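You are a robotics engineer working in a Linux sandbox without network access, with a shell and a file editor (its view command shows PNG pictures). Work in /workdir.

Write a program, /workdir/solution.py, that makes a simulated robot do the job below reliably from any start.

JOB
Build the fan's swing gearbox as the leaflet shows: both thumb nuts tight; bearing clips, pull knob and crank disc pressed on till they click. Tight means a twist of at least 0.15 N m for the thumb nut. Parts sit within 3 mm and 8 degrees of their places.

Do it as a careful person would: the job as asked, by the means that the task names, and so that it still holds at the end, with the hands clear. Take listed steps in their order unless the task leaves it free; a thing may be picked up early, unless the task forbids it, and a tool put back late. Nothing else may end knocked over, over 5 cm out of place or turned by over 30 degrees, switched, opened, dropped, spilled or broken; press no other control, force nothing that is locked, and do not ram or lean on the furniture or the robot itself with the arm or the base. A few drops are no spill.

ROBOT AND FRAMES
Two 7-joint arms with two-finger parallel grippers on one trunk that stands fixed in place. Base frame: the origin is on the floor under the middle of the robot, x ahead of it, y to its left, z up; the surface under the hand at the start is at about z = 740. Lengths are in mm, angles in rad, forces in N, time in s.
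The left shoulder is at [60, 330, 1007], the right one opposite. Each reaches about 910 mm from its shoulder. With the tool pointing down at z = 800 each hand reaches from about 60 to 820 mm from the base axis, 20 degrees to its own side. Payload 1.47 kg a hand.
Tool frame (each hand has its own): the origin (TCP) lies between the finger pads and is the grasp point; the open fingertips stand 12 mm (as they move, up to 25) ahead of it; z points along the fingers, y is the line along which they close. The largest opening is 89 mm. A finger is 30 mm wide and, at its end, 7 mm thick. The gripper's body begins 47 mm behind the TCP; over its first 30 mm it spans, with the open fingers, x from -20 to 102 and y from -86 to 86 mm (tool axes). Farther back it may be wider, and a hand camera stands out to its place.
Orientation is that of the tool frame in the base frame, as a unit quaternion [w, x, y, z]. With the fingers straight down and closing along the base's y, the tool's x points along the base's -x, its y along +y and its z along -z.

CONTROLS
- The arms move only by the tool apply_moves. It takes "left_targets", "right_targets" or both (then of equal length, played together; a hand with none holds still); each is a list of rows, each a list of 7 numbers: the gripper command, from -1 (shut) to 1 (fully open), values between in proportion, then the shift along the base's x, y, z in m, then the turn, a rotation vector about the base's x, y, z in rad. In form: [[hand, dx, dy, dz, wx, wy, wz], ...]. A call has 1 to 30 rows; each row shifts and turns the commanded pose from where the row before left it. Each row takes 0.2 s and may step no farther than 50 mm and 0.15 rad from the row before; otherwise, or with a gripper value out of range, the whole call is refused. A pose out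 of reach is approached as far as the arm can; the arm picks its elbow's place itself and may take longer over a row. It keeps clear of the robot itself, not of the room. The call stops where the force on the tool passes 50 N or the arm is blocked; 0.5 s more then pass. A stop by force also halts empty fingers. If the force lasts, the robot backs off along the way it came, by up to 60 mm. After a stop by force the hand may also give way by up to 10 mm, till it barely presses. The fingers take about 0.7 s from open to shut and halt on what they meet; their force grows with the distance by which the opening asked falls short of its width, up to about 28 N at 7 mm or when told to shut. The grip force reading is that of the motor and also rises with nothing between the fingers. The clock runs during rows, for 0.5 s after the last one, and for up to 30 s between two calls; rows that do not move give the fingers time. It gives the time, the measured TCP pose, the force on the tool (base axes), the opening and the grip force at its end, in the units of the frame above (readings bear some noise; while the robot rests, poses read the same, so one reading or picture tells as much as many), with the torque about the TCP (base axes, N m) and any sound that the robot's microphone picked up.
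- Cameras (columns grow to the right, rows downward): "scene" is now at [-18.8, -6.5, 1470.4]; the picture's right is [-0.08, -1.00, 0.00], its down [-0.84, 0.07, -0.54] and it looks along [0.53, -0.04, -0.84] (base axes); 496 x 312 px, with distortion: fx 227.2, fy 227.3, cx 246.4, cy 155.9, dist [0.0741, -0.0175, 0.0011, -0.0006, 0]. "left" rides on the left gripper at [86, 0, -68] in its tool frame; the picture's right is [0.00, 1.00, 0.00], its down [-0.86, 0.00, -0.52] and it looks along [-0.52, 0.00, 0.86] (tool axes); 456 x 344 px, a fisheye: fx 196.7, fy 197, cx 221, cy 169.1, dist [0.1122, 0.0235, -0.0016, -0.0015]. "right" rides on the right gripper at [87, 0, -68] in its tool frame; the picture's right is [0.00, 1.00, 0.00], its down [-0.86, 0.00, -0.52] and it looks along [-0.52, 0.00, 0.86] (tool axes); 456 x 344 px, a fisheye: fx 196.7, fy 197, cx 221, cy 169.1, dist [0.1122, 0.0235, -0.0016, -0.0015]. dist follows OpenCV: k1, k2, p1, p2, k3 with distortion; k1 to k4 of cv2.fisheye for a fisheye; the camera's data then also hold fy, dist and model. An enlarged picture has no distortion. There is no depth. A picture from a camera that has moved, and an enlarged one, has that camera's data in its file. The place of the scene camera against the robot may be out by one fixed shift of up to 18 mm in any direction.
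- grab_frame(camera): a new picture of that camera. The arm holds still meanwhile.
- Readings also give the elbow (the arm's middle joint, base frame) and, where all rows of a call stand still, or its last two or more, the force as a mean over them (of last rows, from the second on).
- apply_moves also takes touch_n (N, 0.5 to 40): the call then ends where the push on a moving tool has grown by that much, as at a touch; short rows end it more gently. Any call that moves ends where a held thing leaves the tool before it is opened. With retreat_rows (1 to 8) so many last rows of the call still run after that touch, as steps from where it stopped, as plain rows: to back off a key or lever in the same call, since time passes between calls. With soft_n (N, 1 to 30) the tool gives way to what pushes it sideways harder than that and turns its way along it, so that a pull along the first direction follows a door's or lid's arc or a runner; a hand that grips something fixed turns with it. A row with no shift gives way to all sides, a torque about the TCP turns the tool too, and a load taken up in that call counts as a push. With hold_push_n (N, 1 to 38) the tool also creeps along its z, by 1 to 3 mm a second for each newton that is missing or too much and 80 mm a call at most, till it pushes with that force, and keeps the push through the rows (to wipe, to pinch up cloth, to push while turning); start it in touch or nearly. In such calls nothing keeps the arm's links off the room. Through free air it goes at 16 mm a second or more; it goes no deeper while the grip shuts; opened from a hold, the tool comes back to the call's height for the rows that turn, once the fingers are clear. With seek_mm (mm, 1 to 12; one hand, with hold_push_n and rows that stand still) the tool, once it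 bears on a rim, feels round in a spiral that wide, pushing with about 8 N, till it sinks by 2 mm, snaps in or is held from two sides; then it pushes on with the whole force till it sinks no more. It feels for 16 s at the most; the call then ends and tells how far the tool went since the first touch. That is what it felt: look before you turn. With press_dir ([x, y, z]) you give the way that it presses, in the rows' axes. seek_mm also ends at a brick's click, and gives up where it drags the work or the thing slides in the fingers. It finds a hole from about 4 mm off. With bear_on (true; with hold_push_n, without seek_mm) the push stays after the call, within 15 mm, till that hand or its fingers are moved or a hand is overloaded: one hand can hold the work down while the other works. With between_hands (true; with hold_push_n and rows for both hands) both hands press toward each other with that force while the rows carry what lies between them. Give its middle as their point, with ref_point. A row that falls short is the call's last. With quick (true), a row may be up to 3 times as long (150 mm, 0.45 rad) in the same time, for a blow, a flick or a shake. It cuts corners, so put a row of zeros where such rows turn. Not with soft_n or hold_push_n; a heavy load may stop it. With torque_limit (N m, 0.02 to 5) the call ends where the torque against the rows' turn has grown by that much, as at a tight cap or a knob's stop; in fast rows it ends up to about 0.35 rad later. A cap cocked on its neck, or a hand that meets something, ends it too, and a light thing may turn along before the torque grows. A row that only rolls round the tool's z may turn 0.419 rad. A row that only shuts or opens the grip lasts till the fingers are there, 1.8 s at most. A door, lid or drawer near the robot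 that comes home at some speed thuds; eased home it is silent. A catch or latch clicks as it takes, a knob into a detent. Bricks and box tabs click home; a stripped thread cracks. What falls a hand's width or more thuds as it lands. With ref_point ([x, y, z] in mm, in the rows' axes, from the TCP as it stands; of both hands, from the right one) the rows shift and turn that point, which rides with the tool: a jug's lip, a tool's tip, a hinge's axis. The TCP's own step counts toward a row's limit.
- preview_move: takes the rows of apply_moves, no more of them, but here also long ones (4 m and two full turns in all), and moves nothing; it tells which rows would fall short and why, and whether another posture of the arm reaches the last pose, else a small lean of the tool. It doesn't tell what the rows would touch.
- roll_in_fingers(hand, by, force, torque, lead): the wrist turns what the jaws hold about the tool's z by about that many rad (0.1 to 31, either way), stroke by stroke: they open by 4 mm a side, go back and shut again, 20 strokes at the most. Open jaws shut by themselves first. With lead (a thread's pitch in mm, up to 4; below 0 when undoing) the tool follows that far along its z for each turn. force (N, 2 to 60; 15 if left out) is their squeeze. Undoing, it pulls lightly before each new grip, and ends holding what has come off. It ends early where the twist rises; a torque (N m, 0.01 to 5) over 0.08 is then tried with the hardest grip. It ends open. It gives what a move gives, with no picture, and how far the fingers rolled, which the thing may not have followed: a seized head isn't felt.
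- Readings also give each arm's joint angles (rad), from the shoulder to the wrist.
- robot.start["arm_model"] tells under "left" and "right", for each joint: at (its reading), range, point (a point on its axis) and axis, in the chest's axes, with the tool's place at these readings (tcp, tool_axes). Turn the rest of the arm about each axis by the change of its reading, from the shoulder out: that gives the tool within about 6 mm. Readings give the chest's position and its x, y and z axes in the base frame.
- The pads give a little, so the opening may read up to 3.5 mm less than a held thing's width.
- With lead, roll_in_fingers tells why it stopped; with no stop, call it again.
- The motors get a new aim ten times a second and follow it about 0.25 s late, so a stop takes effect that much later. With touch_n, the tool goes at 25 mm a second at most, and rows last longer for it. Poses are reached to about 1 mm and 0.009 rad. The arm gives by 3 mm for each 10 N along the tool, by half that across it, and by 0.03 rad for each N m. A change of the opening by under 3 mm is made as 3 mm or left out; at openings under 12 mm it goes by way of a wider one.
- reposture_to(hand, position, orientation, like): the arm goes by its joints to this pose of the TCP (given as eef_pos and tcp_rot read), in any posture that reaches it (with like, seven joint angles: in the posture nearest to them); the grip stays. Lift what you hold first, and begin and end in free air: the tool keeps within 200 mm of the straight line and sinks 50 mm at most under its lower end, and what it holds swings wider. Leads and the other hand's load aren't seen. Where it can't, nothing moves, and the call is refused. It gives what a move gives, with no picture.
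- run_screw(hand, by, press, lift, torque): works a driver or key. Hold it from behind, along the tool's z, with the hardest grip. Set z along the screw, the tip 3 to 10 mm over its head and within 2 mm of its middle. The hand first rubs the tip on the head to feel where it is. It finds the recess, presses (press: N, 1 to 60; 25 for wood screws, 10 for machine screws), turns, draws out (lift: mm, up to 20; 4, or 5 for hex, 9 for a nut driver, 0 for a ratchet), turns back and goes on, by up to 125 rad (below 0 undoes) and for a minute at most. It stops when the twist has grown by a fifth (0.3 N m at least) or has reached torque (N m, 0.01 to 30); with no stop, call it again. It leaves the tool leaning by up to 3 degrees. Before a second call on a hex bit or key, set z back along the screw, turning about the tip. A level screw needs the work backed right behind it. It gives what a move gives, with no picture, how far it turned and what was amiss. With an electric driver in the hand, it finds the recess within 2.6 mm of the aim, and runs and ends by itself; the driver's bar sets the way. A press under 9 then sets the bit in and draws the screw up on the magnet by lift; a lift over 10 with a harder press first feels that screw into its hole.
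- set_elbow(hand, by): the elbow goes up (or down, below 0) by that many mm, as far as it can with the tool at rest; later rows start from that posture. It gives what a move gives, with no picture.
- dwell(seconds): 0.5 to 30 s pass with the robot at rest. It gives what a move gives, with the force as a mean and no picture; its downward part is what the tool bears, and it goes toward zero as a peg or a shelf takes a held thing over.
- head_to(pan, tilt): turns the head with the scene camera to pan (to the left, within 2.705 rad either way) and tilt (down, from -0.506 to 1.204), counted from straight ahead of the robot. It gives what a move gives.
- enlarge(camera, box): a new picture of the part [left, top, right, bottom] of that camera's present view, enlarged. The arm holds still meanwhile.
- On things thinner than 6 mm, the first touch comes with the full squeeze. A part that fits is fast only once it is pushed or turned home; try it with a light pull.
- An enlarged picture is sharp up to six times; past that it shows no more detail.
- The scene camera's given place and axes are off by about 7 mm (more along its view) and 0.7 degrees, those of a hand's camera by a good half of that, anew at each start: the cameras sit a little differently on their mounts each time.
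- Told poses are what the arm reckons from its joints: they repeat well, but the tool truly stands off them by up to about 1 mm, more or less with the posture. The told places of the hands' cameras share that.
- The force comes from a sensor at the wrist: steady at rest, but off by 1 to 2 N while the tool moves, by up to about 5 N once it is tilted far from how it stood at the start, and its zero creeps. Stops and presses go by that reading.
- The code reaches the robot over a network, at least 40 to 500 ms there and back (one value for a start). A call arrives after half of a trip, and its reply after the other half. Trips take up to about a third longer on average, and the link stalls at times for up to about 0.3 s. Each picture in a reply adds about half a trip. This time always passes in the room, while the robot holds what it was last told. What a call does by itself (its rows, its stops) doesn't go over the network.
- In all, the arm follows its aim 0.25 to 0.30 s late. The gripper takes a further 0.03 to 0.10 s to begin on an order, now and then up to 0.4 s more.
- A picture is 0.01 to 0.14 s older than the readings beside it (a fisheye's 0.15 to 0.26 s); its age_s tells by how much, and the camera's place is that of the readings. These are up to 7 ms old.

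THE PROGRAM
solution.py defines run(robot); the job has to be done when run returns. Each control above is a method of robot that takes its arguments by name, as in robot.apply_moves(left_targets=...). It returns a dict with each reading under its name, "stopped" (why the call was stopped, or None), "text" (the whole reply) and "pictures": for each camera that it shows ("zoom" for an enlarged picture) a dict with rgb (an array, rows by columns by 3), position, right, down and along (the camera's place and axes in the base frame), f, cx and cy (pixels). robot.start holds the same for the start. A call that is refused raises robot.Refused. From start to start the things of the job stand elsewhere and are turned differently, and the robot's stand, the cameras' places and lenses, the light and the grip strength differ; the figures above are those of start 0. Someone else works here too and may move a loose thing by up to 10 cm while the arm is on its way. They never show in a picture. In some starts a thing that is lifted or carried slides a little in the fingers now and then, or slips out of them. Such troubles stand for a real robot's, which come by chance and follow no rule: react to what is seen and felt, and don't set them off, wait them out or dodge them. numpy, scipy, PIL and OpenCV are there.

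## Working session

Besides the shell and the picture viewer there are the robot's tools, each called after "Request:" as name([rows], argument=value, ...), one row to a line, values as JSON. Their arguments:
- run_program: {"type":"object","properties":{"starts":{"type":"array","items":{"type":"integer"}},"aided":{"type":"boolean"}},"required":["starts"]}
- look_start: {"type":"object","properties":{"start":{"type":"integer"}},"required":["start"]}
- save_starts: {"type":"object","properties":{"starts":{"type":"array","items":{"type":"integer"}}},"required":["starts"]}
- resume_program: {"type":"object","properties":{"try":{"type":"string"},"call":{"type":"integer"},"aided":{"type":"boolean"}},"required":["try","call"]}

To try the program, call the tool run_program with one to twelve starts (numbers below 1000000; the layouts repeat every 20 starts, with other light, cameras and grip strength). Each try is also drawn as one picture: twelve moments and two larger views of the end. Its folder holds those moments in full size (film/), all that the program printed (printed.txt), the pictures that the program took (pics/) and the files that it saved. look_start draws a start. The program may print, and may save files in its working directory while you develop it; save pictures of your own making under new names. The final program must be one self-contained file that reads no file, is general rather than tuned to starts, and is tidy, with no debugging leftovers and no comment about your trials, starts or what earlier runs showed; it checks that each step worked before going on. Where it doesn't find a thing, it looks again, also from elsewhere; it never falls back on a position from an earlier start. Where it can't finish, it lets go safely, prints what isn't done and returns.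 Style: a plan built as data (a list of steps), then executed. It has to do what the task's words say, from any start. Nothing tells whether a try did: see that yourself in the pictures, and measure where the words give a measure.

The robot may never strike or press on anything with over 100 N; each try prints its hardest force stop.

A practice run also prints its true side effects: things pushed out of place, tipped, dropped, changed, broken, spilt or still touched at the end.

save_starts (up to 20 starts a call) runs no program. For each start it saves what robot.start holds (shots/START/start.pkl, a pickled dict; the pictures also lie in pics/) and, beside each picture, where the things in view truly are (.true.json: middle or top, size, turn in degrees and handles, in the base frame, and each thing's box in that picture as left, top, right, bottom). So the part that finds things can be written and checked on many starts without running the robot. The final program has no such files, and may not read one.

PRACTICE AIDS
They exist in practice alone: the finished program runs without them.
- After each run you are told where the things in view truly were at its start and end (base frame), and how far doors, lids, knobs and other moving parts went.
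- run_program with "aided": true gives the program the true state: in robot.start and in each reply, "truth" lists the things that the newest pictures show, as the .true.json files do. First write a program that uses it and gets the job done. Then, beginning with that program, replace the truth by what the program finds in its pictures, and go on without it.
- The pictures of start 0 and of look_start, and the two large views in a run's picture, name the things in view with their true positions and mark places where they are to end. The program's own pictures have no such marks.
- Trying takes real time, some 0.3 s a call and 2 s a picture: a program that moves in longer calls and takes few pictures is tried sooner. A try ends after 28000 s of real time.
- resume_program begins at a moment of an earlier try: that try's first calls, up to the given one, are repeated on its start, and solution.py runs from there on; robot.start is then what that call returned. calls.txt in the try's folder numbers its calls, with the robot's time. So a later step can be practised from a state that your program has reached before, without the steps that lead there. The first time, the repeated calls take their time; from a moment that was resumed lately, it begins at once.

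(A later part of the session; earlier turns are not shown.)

```bash
cd /workdir; cat src/f_hand.py src/g_bench.py src/h_plan.py
```

```text
# ---------------------------------------------------------------- cameras and hands

class Camera:
    """One of the robot's cameras, with what has been learned about its mounting and its colour cast."""

    def __init__(self, robot, name):
        self.robot = robot
        self.name = name
        self.lens = robot.start["pictures"][name]
        self.correction = np.eye(4)
        self.gains = np.ones(3)

    def look(self, pose, point, size, screens=()):
        """An enlarged view, size mm wide, of a point; pose is the camera's as the robot tells it."""
        lens = self.lens
        matrix = np.array([[lens["f"], 0, lens["cx"]], [0, lens["fy"], lens["cy"]], [0, 0, 1]])
        rim = carry(inverse(pose @ self.correction), point) + size / 2 * np.array([-X, -Y, X, Y])
        project = cv2.fisheye.projectPoints if lens["model"] == "fisheye" else cv2.projectPoints
        pixels = project(rim[None], 0 * X, 0 * X, matrix, np.array(lens["dist"], float))[0].reshape(4, 2)
        limits = np.array(lens["rgb"].shape[1::-1])
        first = np.clip(pixels.min(0), 0, limits - 30)
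        box = np.r_[first, np.clip(pixels.max(0), first + 30, limits)].tolist()
        picture = self.robot.enlarge(camera=self.name, box=box)["pictures"]["zoom"]
        return View(picture, self.correction, self.gains, screens)

    def balance(self, view):
        """Takes out the colour cast, by the board's blue in a view."""
        blue = view.rgb[(view.rgb[..., 2] > 1.15 * view.rgb[..., 0]) & (view.rgb[..., 1] > 50)]
        if len(blue) > 2000:
            self.gains = self.gains * BOARD_BLUE / np.median(blue / blue[:, 1:2], 0)


def line(start, end, stride, sweep=None):
    """Poses from start (left out) to end, in a straight line; sweep is the turn about the vertical."""
    if sweep is None:
        sweep = wrap(yaw_of(end) - yaw_of(start))
    lean = rotvec(inverse(start) @ turn(-Z * sweep) @ end)
    way = end[:3, 3] - start[:3, 3]
    count = 1 + int(max(norm(way) / stride, (abs(sweep) + norm(lean)) / 0.145))
    return [with_point_at(turn(Z * sweep * s) @ start @ turn(lean * s), 0 * X, start[:3, 3] + way * s)
            for s in np.arange(1, count + 1) / count]


def gap_between(a, b):
    """How far apart two tool poses are, a turn counted as the way of a point 50 mm off."""
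    return max(norm(a[:3, 3] - b[:3, 3]), 50 * norm(rotvec(inverse(a) @ b)))


class Hand:
    """Moves one hand and keeps its latest readings. load is what it holds, in the tool's frame."""

    def __init__(self, robot, side, sounds):
        self.robot = robot
        self.side = side
        self.shoulder = carry(MIRROR[side], SHOULDER)
        self.parking = MIRROR[side] @ shift([380, -560, 1020]) @ attitude(1.2) @ MIRROR[side]
        self.sounds = sounds
        self.note(robot.start)
        self.easy_joints = self.joints
        self.aim = self.pose
        self.grip = self.opening
        self.load = self.slipped = None
        self.missed = []
        self.camera = Camera(robot, side)
        self.mount = inverse(self.pose) @ camera_pose(self.camera.lens)

    def note(self, reply):
        def reading(name):
            return np.array(reply[f"{self.side}_{name}"], float)
        self.pose = shift(reading("eef_pos")) @ turn(Rotation.from_quat(np.roll(reading("tcp_rot"), -1)).as_rotvec())
        self.opening = float(reading("opening"))
        self.force = reading("ft_force")
        self.torque = reading("ft_torque")
        self.joints = reading("joint angles")
        self.sounds += [row for row in reply["text"].splitlines() if row.startswith("heard")]
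        return reply

    def look(self, point, size, screens=()):
        fingers = Thing(Kind("fingers", "black", finger_shape(round(self.opening, 1))), self.pose)
        return self.camera.look(self.pose @ self.mount, point, size, [fingers, *screens])

    def load_hides(self, points):
        """Whether the load is in the way of the camera's sight of points in the tool's frame."""
        return self.load and self.load.hides(points, self.mount[:3, 3]).any()

    def follow(self, path, **options):
        """Moves through the poses, one row each. Returns why it was stopped, or None."""
        for first in range(0, len(path), 30):
            poses = [self.aim] + path[first:first + 30]
            grip = np.clip(2 * self.grip / FULL_OPENING - 1, -1, 1)
            rows = [np.r_[grip, (b[:3, 3] - a[:3, 3]) / 1000, rotvec(b @ inverse(a))].tolist()
                    for a, b in zip(poses, poses[1:])]
            stopped = self.note(self.robot.apply_moves(**{f"{self.side}_targets": rows}, **options))["stopped"]
            self.aim = self.pose if stopped else poses[-1]
            if self.load and self.opening < self.grip + 1.5:
                self.slipped, self.load = self.load, None
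                raise Setback(f"the {self.slipped.kind.name} slipped from the fingers")
            if stopped:
                return stopped
        return None

    def open_to(self, opening):
        if abs(opening - self.grip) > 0.3:
            self.grip = opening
            self.follow([self.aim] * 2)

    def move(self, path):
        """Moves through free air. True if the tool ends where it should."""
        goal = path[-1]
        for attempt in range(4):
            stopped = self.follow(path + [goal])
            if stopped:
                raise Setback(f"the {self.side} hand was stopped: {stopped}")
            miss = gap_between(self.pose, goal)
            if miss < 0.9 + 0.5 * attempt:
                return True
            if miss > 4:
                self.note(self.robot.set_elbow(hand=self.side, by=200))
            elif attempt == 0:
                self.follow([goal] * 2)
            self.aim = self.pose
            path = line(self.aim, goal, 20)
        return False

    def untangle(self):
        """Takes the hand high over the table, and there brings the arm into an easy posture by its joints."""
        place = self.parking[:3, 3] * [1, 0.5, 1] + Z * 40
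        level = upright(self.aim, self.aim[2, 3] + 30)
        above = upright(self.aim, place[2])
        self.follow(line(self.aim, level, 30) + line(level, above, 30) + line(above, with_point_at(above, 0 * X, place), 30))
        orientation = np.roll(Rotation.from_matrix(self.parking[:3, :3]).as_quat(), 1)
        self.note(self.robot.reposture_to(hand=self.side, position=place.tolist(),
                                          orientation=orientation.tolist(), like=self.easy_joints.tolist()))
        self.aim = self.pose

    def strain(self, pose):
        """How hard a tool pose is for the arm; the more so over or under one that it did not get to."""
        near = [gap_between(shift(Z * (missed[2, 3] - pose[2, 3])) @ pose, missed) < 25 for missed in self.missed]
        return posture(self.side, pose)[0] + 8 * sum(near)

    def feel_to(self, goal, touch=3.0, stride=4.0):
        """Moves slowly in a straight line till it touches something. True if it did."""
        touched = self.follow(line(self.aim, goal, stride), touch_n=touch) is not None
        if not touched and gap_between(self.pose, goal) > 5:
            self.fall_short(goal)
        return touched

    def spin(self, by, lead):
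        """Turns what is between the fingers, stroke by stroke. Returns why it was stopped, or None."""
        stopped = self.note(self.robot.roll_in_fingers(hand=self.side, by=float(by), force=20, lead=lead))["stopped"]
        self.aim, self.grip = self.pose, self.opening
        return stopped

    def wring(self, twist):
        """One slow stroke to the right with the hardest grip. True if it was stopped by the twist, in N m."""
        opening = self.grip
        back = MIRROR[self.side][1, 1] * self.joints[6] + 0.75
        self.move(line(self.aim, turn(Z * back) @ self.aim, 5, back))
        self.open_to(0)
        start = self.aim
        stopped = self.follow([turn(-Z * 0.05 * row) @ start for row in range(30)], torque_limit=twist)
        self.open_to(opening)
        self.follow([with_point_at(self.aim, 0 * X, start[:3, 3])])
        return "torque" in (stopped or "")

    def fall_short(self, goal):
        self.aim = self.pose
        self.missed.append(goal)
        raise Setback(f"the {self.side} hand does not get to its goal")

    def sweep_to(self, goal):
        """The turn about the vertical that leads to the goal without winding up the wrist."""
        swing_round = wrap(heading(goal[:3, 3] - self.shoulder) - heading(self.pose[:3, 3] - self.shoulder))
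        likely = swing_round + MIRROR[self.side][1, 1] * (self.joints[6] - posture(self.side, goal)[1])
        return likely + wrap(yaw_of(goal) - yaw_of(self.aim) - likely)


# ---------------------------------------------------------------- what is known of the table

class Bench:
    """Where everything was last seen. The fitted parts are kept by seat, in the case's frame."""

    def __init__(self, board, leaflet, case):
        self.board = board
        self.leaflet = leaflet
        self.gearbox = case
        self.fitted = {}
        self.loose = []

    @property
    def fixtures(self):
        return Thing(FIXTURES, self.board.pose)

    def standing(self, without=None):
        """The things on the board."""
        return [thing for thing in [self.fixtures, self.gearbox] + self.loose if thing is not without]

    def near(self, place, radius, without=None):
        return [thing for thing in self.standing(without) if thing.distance(place[None], radius)[0] < radius]

    def forget(self, thing):
        self.loose = [other for other in self.loose if other is not thing]

    def has_room(self, thing):
        """Whether a part can be where it seems to be, with all else that is known."""
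        off_board = (np.abs(carry(inverse(self.board.pose), thing.middle)[:2]) > BOARD_HALF + 3).any()
        if thing.lowest < TABLE_Z - 3 or (off_board and thing.lowest > TABLE_Z + 4):
            return False
        core = carry(thing.pose, thing.kind.shape.core)
        return all((other.distance(core, 0) < 0).mean() < 0.4 for other in self.standing(thing) + [self.board])

    def tallest(self):
        return max(BOARD_Z + 56, self.gearbox.points[:, 2].max())

    def on_table(self, points):
        """Which points lie where a loose part can: on the board, or on the table round it."""
        x, y, _ = np.moveaxis(carry(inverse(self.board.pose), points), -1, 0)
        behind, along, _ = np.moveaxis(carry(inverse(self.leaflet.pose), points), -1, 0)
        return (x > -202) & (x < 300) & (y > -407) & (y < 475) & ((behind < -8) | (np.abs(along) > 225))

    def record(self, seat, part):
        """Notes the part that sits in a seat, or None, and so what the gearbox looks like."""
        self.fitted.pop(seat, None)
        if part:
            self.fitted[seat] = part.moved(inverse(self.gearbox.pose))
        solids = list(CASE.shape.solids)
        for thing in self.fitted.values():
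            for solid in map(copy.copy, thing.kind.shape.solids):
                solid.pose = thing.pose @ solid.pose
                solids.append(solid)
        self.gearbox.kind = replace(CASE, name="gearbox", shape=Shape(*solids))

    def clearance(self, balls, poses, without=None, limit=4.0):
        """For each pose of a set of balls, how far they stay from everything, counted up to the limit."""
        poses = np.reshape(poses, (-1, 4, 4))
        least = np.full(len(poses), float(limit))
        points = balls[balls[:, 3] == 0]
        for group in (points[::11], balls[balls[:, 3] > 0], points):
            free = least > 0
            if not len(group) or not free.any():
                continue
            centres = group[:, :3] @ np.swapaxes(poses[free, :3, :3], 1, 2) + poses[free, None, :3, 3]
            far = limit + group[:, 3].max()
            gaps = np.minimum(centres[..., 2] - TABLE_Z, self.leaflet.distance(centres, far + 7) - 7)
            low = centres[..., 2] - group[:, 3] < self.tallest() + limit
            if low.any():
                lows = centres[low]
                middle, radius = (lows.min(0) + lows.max(0)) / 2, norm(np.ptp(lows, axis=0)) / 2 + far
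                things = [self.board] + self.near(middle, radius, without)
                gaps[low] = np.min([gaps[low]] + [thing.distance(lows, far) for thing in things], 0)
            least[free] = np.minimum(least[free], (gaps - group[:, 3]).min(-1))
        return least

    def free_spots(self, place, room):
        """Three places on the board with about so much room round them, and not far from a place."""
        spots = carry(self.board.pose, grid((120, 340, 0), 20))
        gaps = np.min([thing.distance(spots + Z * 3, room) for thing in self.standing()], 0)
        border = (BOARD_HALF - np.abs(carry(inverse(self.board.pose), spots)[:, :2])).min(1)
        chosen = []
        for spot in spots[np.argsort(norm(spots - place) / 12 - np.minimum(gaps, border))]:
            if all(norm(spot - other) > 100 for other in chosen):
                chosen.append(spot)
        return chosen[:3]


def overview(robot):
    """The board, the leaflet and the case as the scene camera shows them."""
    camera = Camera(robot, "scene")
    for pan, tilt in ((0, 0.9), (0, 1.15), (0.35, 0.8), (-0.35, 0.8)):
        robot.head_to(pan=pan, tilt=tilt)
        pose = camera_pose(robot.grab_frame(camera="scene")["pictures"]["scene"])
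        view = camera.look(pose, carry(pose, Z * 900), 1500)
        blue = cv2.morphologyEx((view.map(likeness, "blue") > 0.3).astype(np.uint8), cv2.MORPH_OPEN, np.ones((3, 3)))
        patches = cv2.findContours(blue, cv2.RETR_EXTERNAL, cv2.CHAIN_APPROX_SIMPLE)[0]
        if not patches:
            continue
        rim = view.on_level(max(patches, key=cv2.contourArea)[:, 0], BOARD_Z)
        middle = np.r_[cv2.minAreaRect(rim[:, :2].astype(np.float32))[0], BOARD_Z]
        camera.balance(view)
        view = camera.look(pose, middle + [90, 0, 60], 950)
        board = loose_fit(Thing(BOARD, shift(middle)), view, np.arange(-15, 16, 3) * DEG, 40, 5.0)
        leaflet = Thing(LEAFLET, board.pose @ shift([250, 0, TABLE_Z - BOARD_Z]))
        leaflet = level_fit(leaflet, view, np.arange(-24, 25, 2) * DEG, 100, 5.0)
        if min(evidence(board, [view])[0], evidence(leaflet, [view])[0]) < 0.3:
            continue
        for y in (0, -200, 200):
            case = Thing(CASE, board.pose @ shift(Y * y))
            view = camera.look(pose, case.middle, 400)
            case = level_fit(case, view, np.arange(0, 360, 5) * DEG, 130, 2.0)
            if borne_out(case, [view]):
                level = shift([*board.pose[:2, 3], BOARD_Z]) @ turn(Z * heading(board.pose[:3, 0])) @ inverse(board.pose)
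                return Bench(board.moved(level), leaflet.moved(level), case.moved(level))
    raise CannotFinish("the board, the leaflet and the gear case are not all in sight")


def level_fit(thing, view, yaws, radius, grain):
    """A thing found in a view after a slide and a turn on the surface that it stands on."""
    for _ in range(2):
        offsets = grid((radius, radius, 0), grain / 2) @ thing.pose[:3, :3].T
        thing = search(thing.kind, [view], [thing.pose @ turn(Z * yaw) for yaw in yaws], offsets, grain)[0][1]
        radius = 5 * grain
    return refine(thing, [view], [5, 5, 0, 0, 0, 0.1], 2 * grain, thing.pose)


def loose_fit(thing, view, yaws, radius, grain):
    """A thing as it appears to a camera whose place is known only roughly."""
    ray = unit(thing.middle - view.eye)
    depths = np.linspace(-0.8, 0.8, 11) * radius
    for coarseness in (2.5, 1):
        poses = [shift(ray * depth) @ thing.pose @ turn(Z * yaw) for depth in depths for yaw in yaws]
        offsets = grid((radius, radius, 0), coarseness * grain / 2) @ view.pose[:3, :3].T
        ranked = search(thing.kind, [view], poses, offsets, coarseness * grain)
        thing, radius, yaws, depths = ranked[0][1], 4 * grain, np.array([-1, 0, 1]) * DEG, depths[2:-2]
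    spread = [5 * grain] * 3 + [0.02] * 3
    thing = max((refine(thing, [view], spread, 3 * grain) for _, thing in ranked[:5]), key=lambda fit: merit(fit, [view]))
    return refine(thing, [view], spread, grain)


def hand_eye(views, cases):
    """The camera's correction and the case's pose that explain how the case appeared, and the misfit in pixels."""
    points = CASE.shape.points[::25]
    guess = shift([*cases[0].pose[:2, 3], BOARD_Z]) @ turn(Z * heading(cases[0].pose[:3, 0]))
    spread = np.r_[[5] * 3, [0.01] * 3, 50, 50, 0.3, 0.002, 0.002, 0.5, [0.2] * 3 * len(views)]

    def unpack(values):
        rows = (values * spread).reshape(-1, 3)
        return shift(rows[0]) @ turn(rows[1]), guess @ shift(rows[2]) @ turn(rows[3]), rows[4:]

    def misses(values):
        correction, case, slips = unpack(values)
        found = [values]
        for view, seen, slip in zip(views, cases, slips):
            appears = view.pose @ inverse(view.pose @ correction) @ shift(slip) @ case
            found.append((view.project(carry(appears, points)) - view.project(carry(seen.pose, points))).ravel())
        return np.concatenate(found)
    solution = least_squares(misses, 0 * spread)
    return *unpack(solution.x)[:2], solution.fun[len(spread):].std()


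def sightings(bench, kind, views):
    """Places where the views show a patch of the kind's colour that no known thing explains, the likeliest first."""
    found = []
    for view in views:
        pixels = np.dstack(np.meshgrid(*map(np.arange, view.size)))
        scale = view.scale(view.on_level(view.size / 2, BOARD_Z))
        known = sum(view.silhouette(thing) for thing in bench.standing() + [bench.leaflet] + view.screens[:1])
        free = (cv2.dilate(known, np.ones((int(5 * scale),) * 2)) == 0) & bench.on_table(view.on_level(pixels, TABLE_Z))
        patches = cv2.morphologyEx(view.map(likeness, kind.colour) * free, cv2.MORPH_OPEN, np.ones((int(2.5 * scale),) * 2))
        patches = cv2.GaussianBlur(patches, (0, 0), 0.5 * kind.shape.reach * scale)
        peaks = (patches >= cv2.dilate(patches, np.ones((15, 15)))) & (patches > 0.06)
        found += zip(patches[peaks], view.on_level(pixels[peaks], BOARD_Z + 0.25 * kind.shape.reach + 2))
    places = [carry(bench.board.pose, hole) for hole in RACK_HOLES if kind in (STEEL_AXLE, BRASS_AXLE)]
    for _, place in sorted(found, key=lambda pair: -pair[0]):
        if all(norm(place - other) > kind.shape.reach for other in places):
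            places.append(place)
    return places


# ---------------------------------------------------------------- choosing grips

COST_LIMIT = 22.0
RELEASE_GAP = 5.0


@dataclass
class Grasp:
    """A way to pick a part up: the part's pose as it is taken to be, and the tool's pose in the part's frame."""
    cost: float = COST_LIMIT
    hand: Hand = None
    part: np.ndarray = None
    hold: np.ndarray = None
    width: float = 0.0
    opening: float = 0.0


@lru_cache(maxsize=None)
def pad_holds(width, zs, half_x, pitch):
    """Tool poses, pitched about the closing line, whose pads bear on a patch of a part, and how poorly they do."""
    patch = np.array(list(itertools.product(np.linspace(-half_x, half_x, 9), [0], np.linspace(*zs, 15))))
    tool = shift(patch.mean(0)) @ attitude(0, pitch)
    tips = grid((12, 0, 14), 1) * [1.5, 0, 1]
    x, _, z = np.moveaxis(carry(inverse(tool), patch) - tips[:, None], -1, 0)
    inside = 4.9 - corner_distance(np.abs(x) - 10.9, z + 4.9)
    weights = ramp(inside, 0, 1.5) + 1e-9
    weights /= weights.sum(1, keepdims=True)
    length = np.sqrt(12 * np.abs(weights @ np.square(patch).sum(1) - np.square(weights @ patch).sum(1)))
    depth = inside.max(1)
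    firm = (depth > 1.5) & (length > 2.2)
    holds = np.array([tool @ shift(tip - Z * tip_reach(width)) for tip in tips[firm]])
    return holds, 5 / length[firm] + 4 / depth[firm] + np.square(tips[firm] / [20, 1, 30]).sum(1)


@lru_cache(maxsize=None)
def working_balls(width, opening):
    """The room that the hand needs to shut from an opening to a width."""
    shut, wide = hand_balls(width), hand_balls(opening)
    return np.r_[shut[shut[:, 3] == 0], wide + np.outer(wide[:, 3] > 0, [0, 0, 0, 3])]


def leaning_cost(tools):
    tilt, roll = tilt_of(tools) / DEG, np.arcsin(np.minimum(np.abs(tools[..., 2, 1]), 1)) / DEG
    return np.where((tilt > -33) & (tilt < 62) & (roll < 35), (tilt / 45) ** 2 + (roll / 12) ** 2, np.inf)


def rate_holds(bench, hand, targets, holds, costs, balls, limit, slack, without=None):
    """For each hold, its cost with the part at the best of the targets, and that target's pose.

    targets is a pair of poses and their own costs. Holds that cost over the limit, or slack more than the best, get inf.
    """
    poses, rough = targets[0], targets[1] + leaning_cost(targets[0] @ holds[0])
    best, chosen = np.full(len(holds), np.inf), np.zeros(len(holds), int)
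    for index in np.argsort(rough):
        bar = np.minimum(best, min(limit, best.min() + slack)) - 0.05
        if (costs + rough[index] >= bar).all():
            break
        total = costs + rough[index] + 0.6 * hand.strain(poses[index] @ holds[costs.argmin()])
        hopeful = np.flatnonzero(total < bar)
        gaps = bench.clearance(balls, poses[index] @ holds[hopeful], without)
        total = total[hopeful] + 2 / np.maximum(gaps, 1e-3) - 0.5
        better = (total < bar[hopeful]) & (gaps > 0.3)
        best[hopeful[better]], chosen[hopeful[better]] = total[better], index
    return best, poses[chosen]


def choose_grasp(bench, hands, thing, goals, failed, limit=COST_LIMIT):
    """The best way to pick a thing up so that it can be put at one of the goals; failed lists tool poses to shun."""
    starts = thing.kind.equivalents(thing.pose)
    families = []
    for grip, pitch in itertools.product(thing.kind.grips, np.arange(-180, 180, 7.5) * DEG):
        holds, costs = pad_holds(grip.width, grip.zs, grip.half_x, pitch)
        hold = grip.frame @ holds[costs.argmin()]
        shunned = np.array([sum(2.5 * (gap_between(tool, other) < 20) for other in failed) for tool in starts @ hold])
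        bound = costs.min() + leaning_cost(starts @ hold).min() + (goals[1] + leaning_cost(goals[0] @ hold)).min()
        families += [(bound + extra, grip, grip.width + gap, holds, costs + extra, shunned)
                     for gap, extra in ((14, 0), (7, 1))]
    best = Grasp(limit)
    for bound, grip, opening, holds, costs, shunned in sorted(families, key=lambda family: family[0]):
        holds = grip.frame @ holds
        for hand in hands if bound < best.cost - 0.6 else ():
            picked, parts = rate_holds(bench, hand, (starts, shunned), holds, costs,
                                       working_balls(grip.width, opening), best.cost, 5, thing)
            placed, _ = rate_holds(bench, hand, goals, holds, picked,
                                   working_balls(grip.width, grip.width + RELEASE_GAP), best.cost, 0, thing)
            index = placed.argmin()
            if placed[index] < best.cost:
                best = Grasp(placed[index], hand, parts[index], holds[index], grip.width, opening)
    return best


def choose_goal(bench, hand, goals):
    """The goal that a hand gets its load to most easily; it may have to let go a little above it."""
    balls = working_balls(round(hand.opening), round(hand.opening) + RELEASE_GAP)
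    for lift in (0, 1.5, 3):
        cost, poses = rate_holds(bench, hand, (shift(Z * lift) @ goals[0], goals[1]),
                                 inverse(hand.load.pose)[None], np.zeros(1), balls, COST_LIMIT, 0)
        if cost[0] < COST_LIMIT:
            return shift(-Z * lift) @ poses[0]
    raise Setback(f"the {hand.load.kind.name} cannot be put there as it is held")


def resting_goals(bench, kind, place):
    """Poses on free spots of the board from which a part settles upright or, at a cost, on its side or head."""
    poses, costs = [], []
    for spot, up in itertools.product(bench.free_spots(place, kind.shape.reach + 60), kind.ups):
        thing = Thing(kind, turn(Y * np.pi) if up[2] < 0 else swing(up, Z)).set_at(0 * X)
        feet = thing.points[thing.points[:, 2] < 0.3]
        tipping = [(np.cross(Z, way), np.arctan2((feet @ way).max(), thing.middle[2])) for way in (X, -X, Y, -Y)]
        unsteady = max(angle for _, angle in tipping) < 15 * DEG
        leans = [(0, thing)] + [(2 * share, thing.turned(turn(axis * angle * share)).set_at(0 * X))
                                for axis, angle in tipping if angle > 15 * DEG for share in (0.25, 0.5)]
        for there in shift(spot) @ SPINS:
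            onward = 15 * unsteady if up is Z else 8 - 4 * up[2] + min(3, strain_to_right(kind, there @ thing.pose))
            poses += [there @ leaning.pose for _, leaning in leans]
            costs += [onward + cost for cost, _ in leans]
    ends = kind.symmetries if kind.round_about is not Z else kind.symmetries[::1 + kind.same_inverted]
    return np.concatenate([np.array(poses) @ end for end in ends]), np.tile(costs, len(ends))


def strain_to_right(kind, pose):
    """How hard it is for either arm to take a lying part so that it can stand it up."""
    tools = [pose @ same @ grip.frame @ attitude(0, 67 * DEG)
             for same in kind.symmetries for grip in kind.grips if grip.frame[2, 2] > 0.9]
    return min([posture(side, tool)[0] for tool in tools if leaning_cost(tool) < 1 for side in MIRROR], default=np.inf)
```

```bash
cd /workdir; cat src/i_crew.py
```

```text
# ---------------------------------------------------------------- getting about and finding things

class Scout:
    """Moves the hands over the table, one at a time, and keeps the bench's record up to date."""

    def __init__(self, robot):
        self.robot = robot
        self.sounds = []
        self.hands = [Hand(robot, side, self.sounds) for side in ("left", "right")]
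        self.hand = self.hands[0]
        self.bench = None
        self.surveys = 0
        self.last_place = None

    def get_ready(self):
        """Parks the arms, finds the board and the case, and calibrates the hands' cameras on the case."""
        for hand in self.hands:
            above = upright(hand.aim, max(hand.aim[2, 3], hand.parking[2, 3]))
            hand.move(line(hand.aim, above, 40) + line(above, hand.parking, 45, hand.sweep_to(hand.parking)))
            hand.easy_joints = hand.joints
        self.bench = overview(self.robot)
        for hand in self.hands:
            self.calibrate(hand)
        self.survey()

    def use(self, hand):
        """Makes a hand the working one, and parks the other."""
        if hand is not self.hand:
            self.travel(self.hand.parking)
            self.hand = hand

    def balls(self):
        """The working hand with its load."""
        balls = hand_balls(round(self.hand.opening))
        if self.hand.load:
            points = self.hand.load.points[::3]
            balls = np.r_[balls, np.c_[points, np.zeros(len(points))]]
        return balls

    def cruising_height(self, tool):
        """The height of the TCP at which the hand and its load pass over everything, tilted or not."""
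        balls = self.balls()
        tilts = line(upright(tool, tool[2, 3]), tool, 50) + [upright(tool, 0)]
        return self.bench.tallest() + 12 - min((balls[:, :3] @ pose[2, :3] - balls[:, 3]).min() for pose in tilts)

    def raised(self, tool, extra=0.0):
        return shift(Z * max(self.cruising_height(tool) + extra - tool[2, 3], 0)) @ tool

    def way_to(self, goal):
        """Up, across with the tool pointing down, and down to a goal; the tool tilts only on the spot."""
        hand = self.hand
        if gap_between(hand.aim, goal) < 12:
            return line(hand.aim, goal, 6)
        stride = 25 if hand.load else 45
        for extra in (0, 40, 90, 150, 230):
            start, end = self.raised(hand.aim, extra), self.raised(goal, extra)
            first, last = levelled(start, hand.shoulder), levelled(end, hand.shoulder)
            legs = [line(start, first, stride), line(first, last, stride, hand.sweep_to(last)), line(last, end, stride)]
            if gap_between(start, end) < 1:
                return line(hand.aim, goal, 20)
            if self.bench.clearance(self.balls(), np.array(sum(legs, []))).min() > 0:
                legs = [line(hand.aim, start, 20), *legs, line(end, goal, 20)]
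                return [pose for leg in legs for pose in leg + leg[-1:] * (len(leg) > 1)]
        raise Setback("there is no free way for the hand")

    def travel(self, goal):
        if not self.hand.move(self.way_to(goal)):
            self.hand.untangle()
            if not self.hand.move(self.way_to(goal)):
                self.hand.fall_short(goal)

    def rise(self):
        self.travel(self.raised(self.hand.aim))

    def stations(self, place, heights, aheads):
        """A hand, and tool poses from which its camera, at one of the heights, has a place the given ways ahead."""
        found, rank = [], 0
        for aside, height, ways in itertools.product((0, 0.7, -0.7), heights, aheads):
            for hand in [self.hand] if self.hand.load else self.hands:
                seen = hand.mount[:3, 3] + [[-way, aside * height, height] for way in ways]
                balls = self.balls() if hand is self.hand else hand_balls(round(hand.opening))
                for spin in () if hand.load_hides(seen) else SPINS:
                    poses = [with_point_at(spin @ attitude(0), point, place) for point in seen]
                    cost = max(map(hand.strain, poses))
                    if cost < 4 and self.bench.clearance(balls, np.array(poses), limit=15).min() > 10:
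                        cost += 0.3 * rank + 0.3 * abs(hand.sweep_to(poses[0])) + (hand is not self.hand)
                        found.append((cost, hand, poses))
            if found and min(cost for cost, _, _ in found) < 1.2 + 0.3 * rank:
                break
            rank += bool(found)
        if not found:
            raise Setback("a place is out of the cameras' reach")
        return min(found, key=lambda choice: choice[0])[1:]

    def views_of(self, place, size, heights, aheads, screens=()):
        hand, poses = self.stations(place, heights, aheads)
        self.use(hand)
        views = []
        for pose in poses:
            self.travel(pose)
            views.append(self.look(place, size, screens))
        return views

    def look(self, place, size, screens=()):
        hand = self.hand
        return hand.look(place, size, [*screens] + ([hand.load.moved(hand.pose)] if hand.load else []))

    def wide_view(self, place, size):
        return self.views_of(np.r_[place[:2], BOARD_Z], size, (330, 280), ([100], [60], [170], [240]))[0]

    def calibrate(self, hand):
        """Works out how a hand's camera really sits, from views of the case all round."""
        bench = self.bench
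        self.use(hand)
        for height in (135, 165, 150):
            views, cases = [], []
            for yaw, tilt in ((90, 0), (90, -25), (45, 0), (150, 0), (-150, 0), (-90, 0)):
                pose = shift(bench.gearbox.pose[:3, 3] + Z * height) @ attitude(MIRROR[hand.side][1, 1] * yaw * DEG, tilt * DEG)
                if posture(hand.side, pose)[0] > 3 or bench.clearance(self.balls(), pose, limit=25)[0] < 20:
                    continue
                self.travel(pose)
                view = hand.look(carry(bench.gearbox.pose, Z * 15), 200 if views else 240)
                hand.camera.balance(view)
                case = loose_fit(bench.gearbox, view, np.array([0] if views else [0, 3, -3, 177, 180, 183]) * DEG, 25 if views else 40, 1.0)
                if evidence(case, [view])[0] > 0.55:
                    if not views:
                        self.follow_case(case.pose)
                    views.append(view)
                    cases.append(case)
            if len(views) >= 4:
                correction, case, misfit = hand_eye(views, cases)
                if misfit < 0.45:
                    hand.camera.correction = correction
                    self.follow_case(case)
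                    return
        raise CannotFinish(f"the {hand.side} camera does not show the gear case clearly")

    def follow_case(self, pose):
        """Takes a better sight of the case as one of the board and the leaflet, too."""
        bench = self.bench
        slide = shift((pose[:3, 3] - bench.gearbox.pose[:3, 3]) * [1, 1, 0])
        bench.board, bench.leaflet = bench.board.moved(slide), bench.leaflet.moved(slide)
        bench.gearbox.pose = shift([*pose[:2, 3], BOARD_Z]) @ turn(Z * heading(pose[:3, 0]))

    def survey(self, strictness=1.0):
        """Looks over the whole board, each time from other places, and makes a new list of the loose parts."""
        bench = self.bench
        aside = np.array([np.cos(2.4 * self.surveys), np.sin(2.4 * self.surveys), 0]) * 45 * (self.surveys > 0)
        size = 300 if self.surveys else 240
        self.surveys += 1
        views = []
        for row, y in enumerate(np.linspace(-360, 360, 5)):
            for x in (-150, 0, 150)[::(-1) ** row]:
                try:
                    views.append(self.wide_view(carry(bench.board.pose, [x, y, 0]) + aside, size))
                except Setback as setback:
                    print(f"Survey: {setback}.")
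        board = refine(refine(bench.board, views, [5, 5, 0, 0, 0, 0.02], 14), views, [2, 2, 0, 0, 0, 0.01], 3)
        bench.leaflet = bench.leaflet.moved(board.pose @ inverse(bench.board.pose))
        bench.board = board
        bench.loose = []
        self.identify(views, strictness)

    def missing(self):
        """The kinds of which a part is neither fitted, nor held, nor known to lie somewhere."""
        known = [thing.kind for thing in [*self.bench.fitted.values(), *self.bench.loose, self.hand.load] if thing]
        return [kind for kind in KINDS if known.count(kind) < kind.number]

    def identify(self, views, strictness=1.0):
        """Takes a close look at whatever in the views may be a missing part."""
        for kind in self.missing():
            for place in sightings(self.bench, kind, views)[:7]:
                if kind in self.missing() and all(thing.distance(place[None], 3)[0] > 2 for thing in self.bench.loose):
                    try:
                        self.inspect(place, kind, strictness=strictness)
                    except Setback as setback:
                        print(f"Looking for the {kind.name}: {setback}.")

    def inspect(self, place, expected, radius=14, strictness=1.0):
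        """Looks closely at a place, and records the missing part that lies there, if any."""
        bench, big = self.bench, expected is COVER
        views = self.views_of(place, 250 if big else 62 + 2 * radius, (240, 200) if big else (170,),
                              ([20, 90], [5, 55], [70, 140], [120, 190])[:3 + big], bench.near(place, 45))
        highest = bench.tallest() if bench.gearbox.distance(place[None], 9)[0] < 8 else BOARD_Z + 6
        found = []
        for kind in sorted(self.missing(), key=lambda kind: kind is not expected):
            middle = views[0].project(place + grid((14, 14, 0), 1.0))[None]
            if kind is expected or (kind is COVER) == big and sample(views[0].map(likeness, kind.colour), middle).mean() > 0.05:
                score, thing = locate(kind, views, place, 80 if big else radius, highest, bench.has_room)
                if thing and borne_out(thing, views, strictness) and not explained(thing, views, bench.loose):
                    found.append((score, thing))
                    if kind is expected and borne_out(thing, views, 1.3):
                        break
        if found:
            bench.loose.append(highest_scoring(found)[1])

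    def review(self, place):
        """Brings the record of all that lies round a place up to date."""
        bench = self.bench
        view = self.wide_view(place, 300)
        if view.shows(bench.gearbox.middle, 60):
            self.find_gearbox(view)
        for thing in [thing for thing in bench.loose if view.shows(thing.points).all()]:
            if not borne_out(track(thing, [view], 2), [view], 0.7):
                bench.loose.remove(thing)
        self.identify([view])

    def find_gearbox(self, view):
        """Finds the gearbox again in a view or, failing that, in further views of its surroundings."""
        gearbox = self.bench.gearbox
        seen = track(gearbox, [view], 8)
        for aside in (0 * X, 90 * Y, -90 * Y, 80 * X, -80 * X):
            if not borne_out(seen, [view]):
                view = self.wide_view(gearbox.middle + aside, 380)
                seen = level_fit(gearbox.moved(shift(aside)), view, np.arange(-60, 61, 4) * DEG, 120, 2.0)
        if borne_out(seen, [view]):
            gearbox.pose = seen.pose

    def searches(self, kind):
        """Looks for a part ever more widely, and pauses after each look."""
        yield
        if self.last_place is not None:
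            yield self.inspect(self.last_place, kind, 22)
            yield self.review(self.last_place)
        yield self.survey()
        for x in (-54, -18, 18, 54):
            yield self.inspect(carry(self.bench.gearbox.pose, [x, 0, 20]), kind, 26, 0.9)
        for strictness in (0.9, 0.8):
            yield self.survey(strictness)

    def find(self, kind):
        """The nearest loose part of a kind."""
        for _ in self.searches(kind):
            known = [thing for thing in self.bench.loose if thing.kind is kind]
            if known:
                return min(known, key=lambda thing: norm(thing.middle - self.hand.pose[:3, 3]))
        raise CannotFinish(f"the {kind.name} is nowhere in sight")

    def spot(self, thing, place, tool):
        """Finds a thing again, looking down on a place of it with the hand turned about as in a tool pose."""
        hand = self.hand
        self.last_place = place
        level = self.raised(upright(tool, place[2] + 50))
        choices = []
        for yaw, (x, y) in itertools.product((0, 0.7, -0.7, 1.5, -1.5), ((70, 0), (30, 0), (20, 115), (20, -115))):
            pose = with_point_at(turn(Z * yaw) @ level, [x, y, level[2, 3] - place[2]], place)
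            if not hand.load_hides(carry(inverse(pose), [place])) and self.bench.clearance(self.balls(), pose)[0] > 3:
                choices.append((max(hand.strain(pose), 1.5) + 0.3 * len(choices), pose))
        cost, pose = min(choices + [(12, None)], key=lambda choice: choice[0])
        if pose is None:
            raise Setback(f"there is no good view of the {thing.kind.name}")
        self.travel(pose)
        self.bench.gearbox.pose[2, 3] = BOARD_Z
        self.glance(thing, 7, (2, 2, 0, 0, 0, 0.1))

    def glance(self, thing, radius=3, spread=(0.5, 0.5, 0, 0, 0, 0.02)):
        """Finds a thing again from where the hand is."""
        bench = self.bench
        view = self.look(thing.middle, 1.9 * thing.kind.shape.reach + 30, bench.near(thing.middle, 45, thing))
        if Outline(view, thing).lengths.sum() < 2.5 * thing.kind.shape.reach and radius < 5:
            return
        seen = track(thing, [view], radius, spread + np.r_[Z, 0 * Z] * 0.05 * (thing is bench.gearbox))
        if not borne_out(seen, [view], 0.75):
            bench.forget(thing)
            raise Setback(f"the {thing.kind.name} is not where it was")
        thing.pose = seen.pose
```

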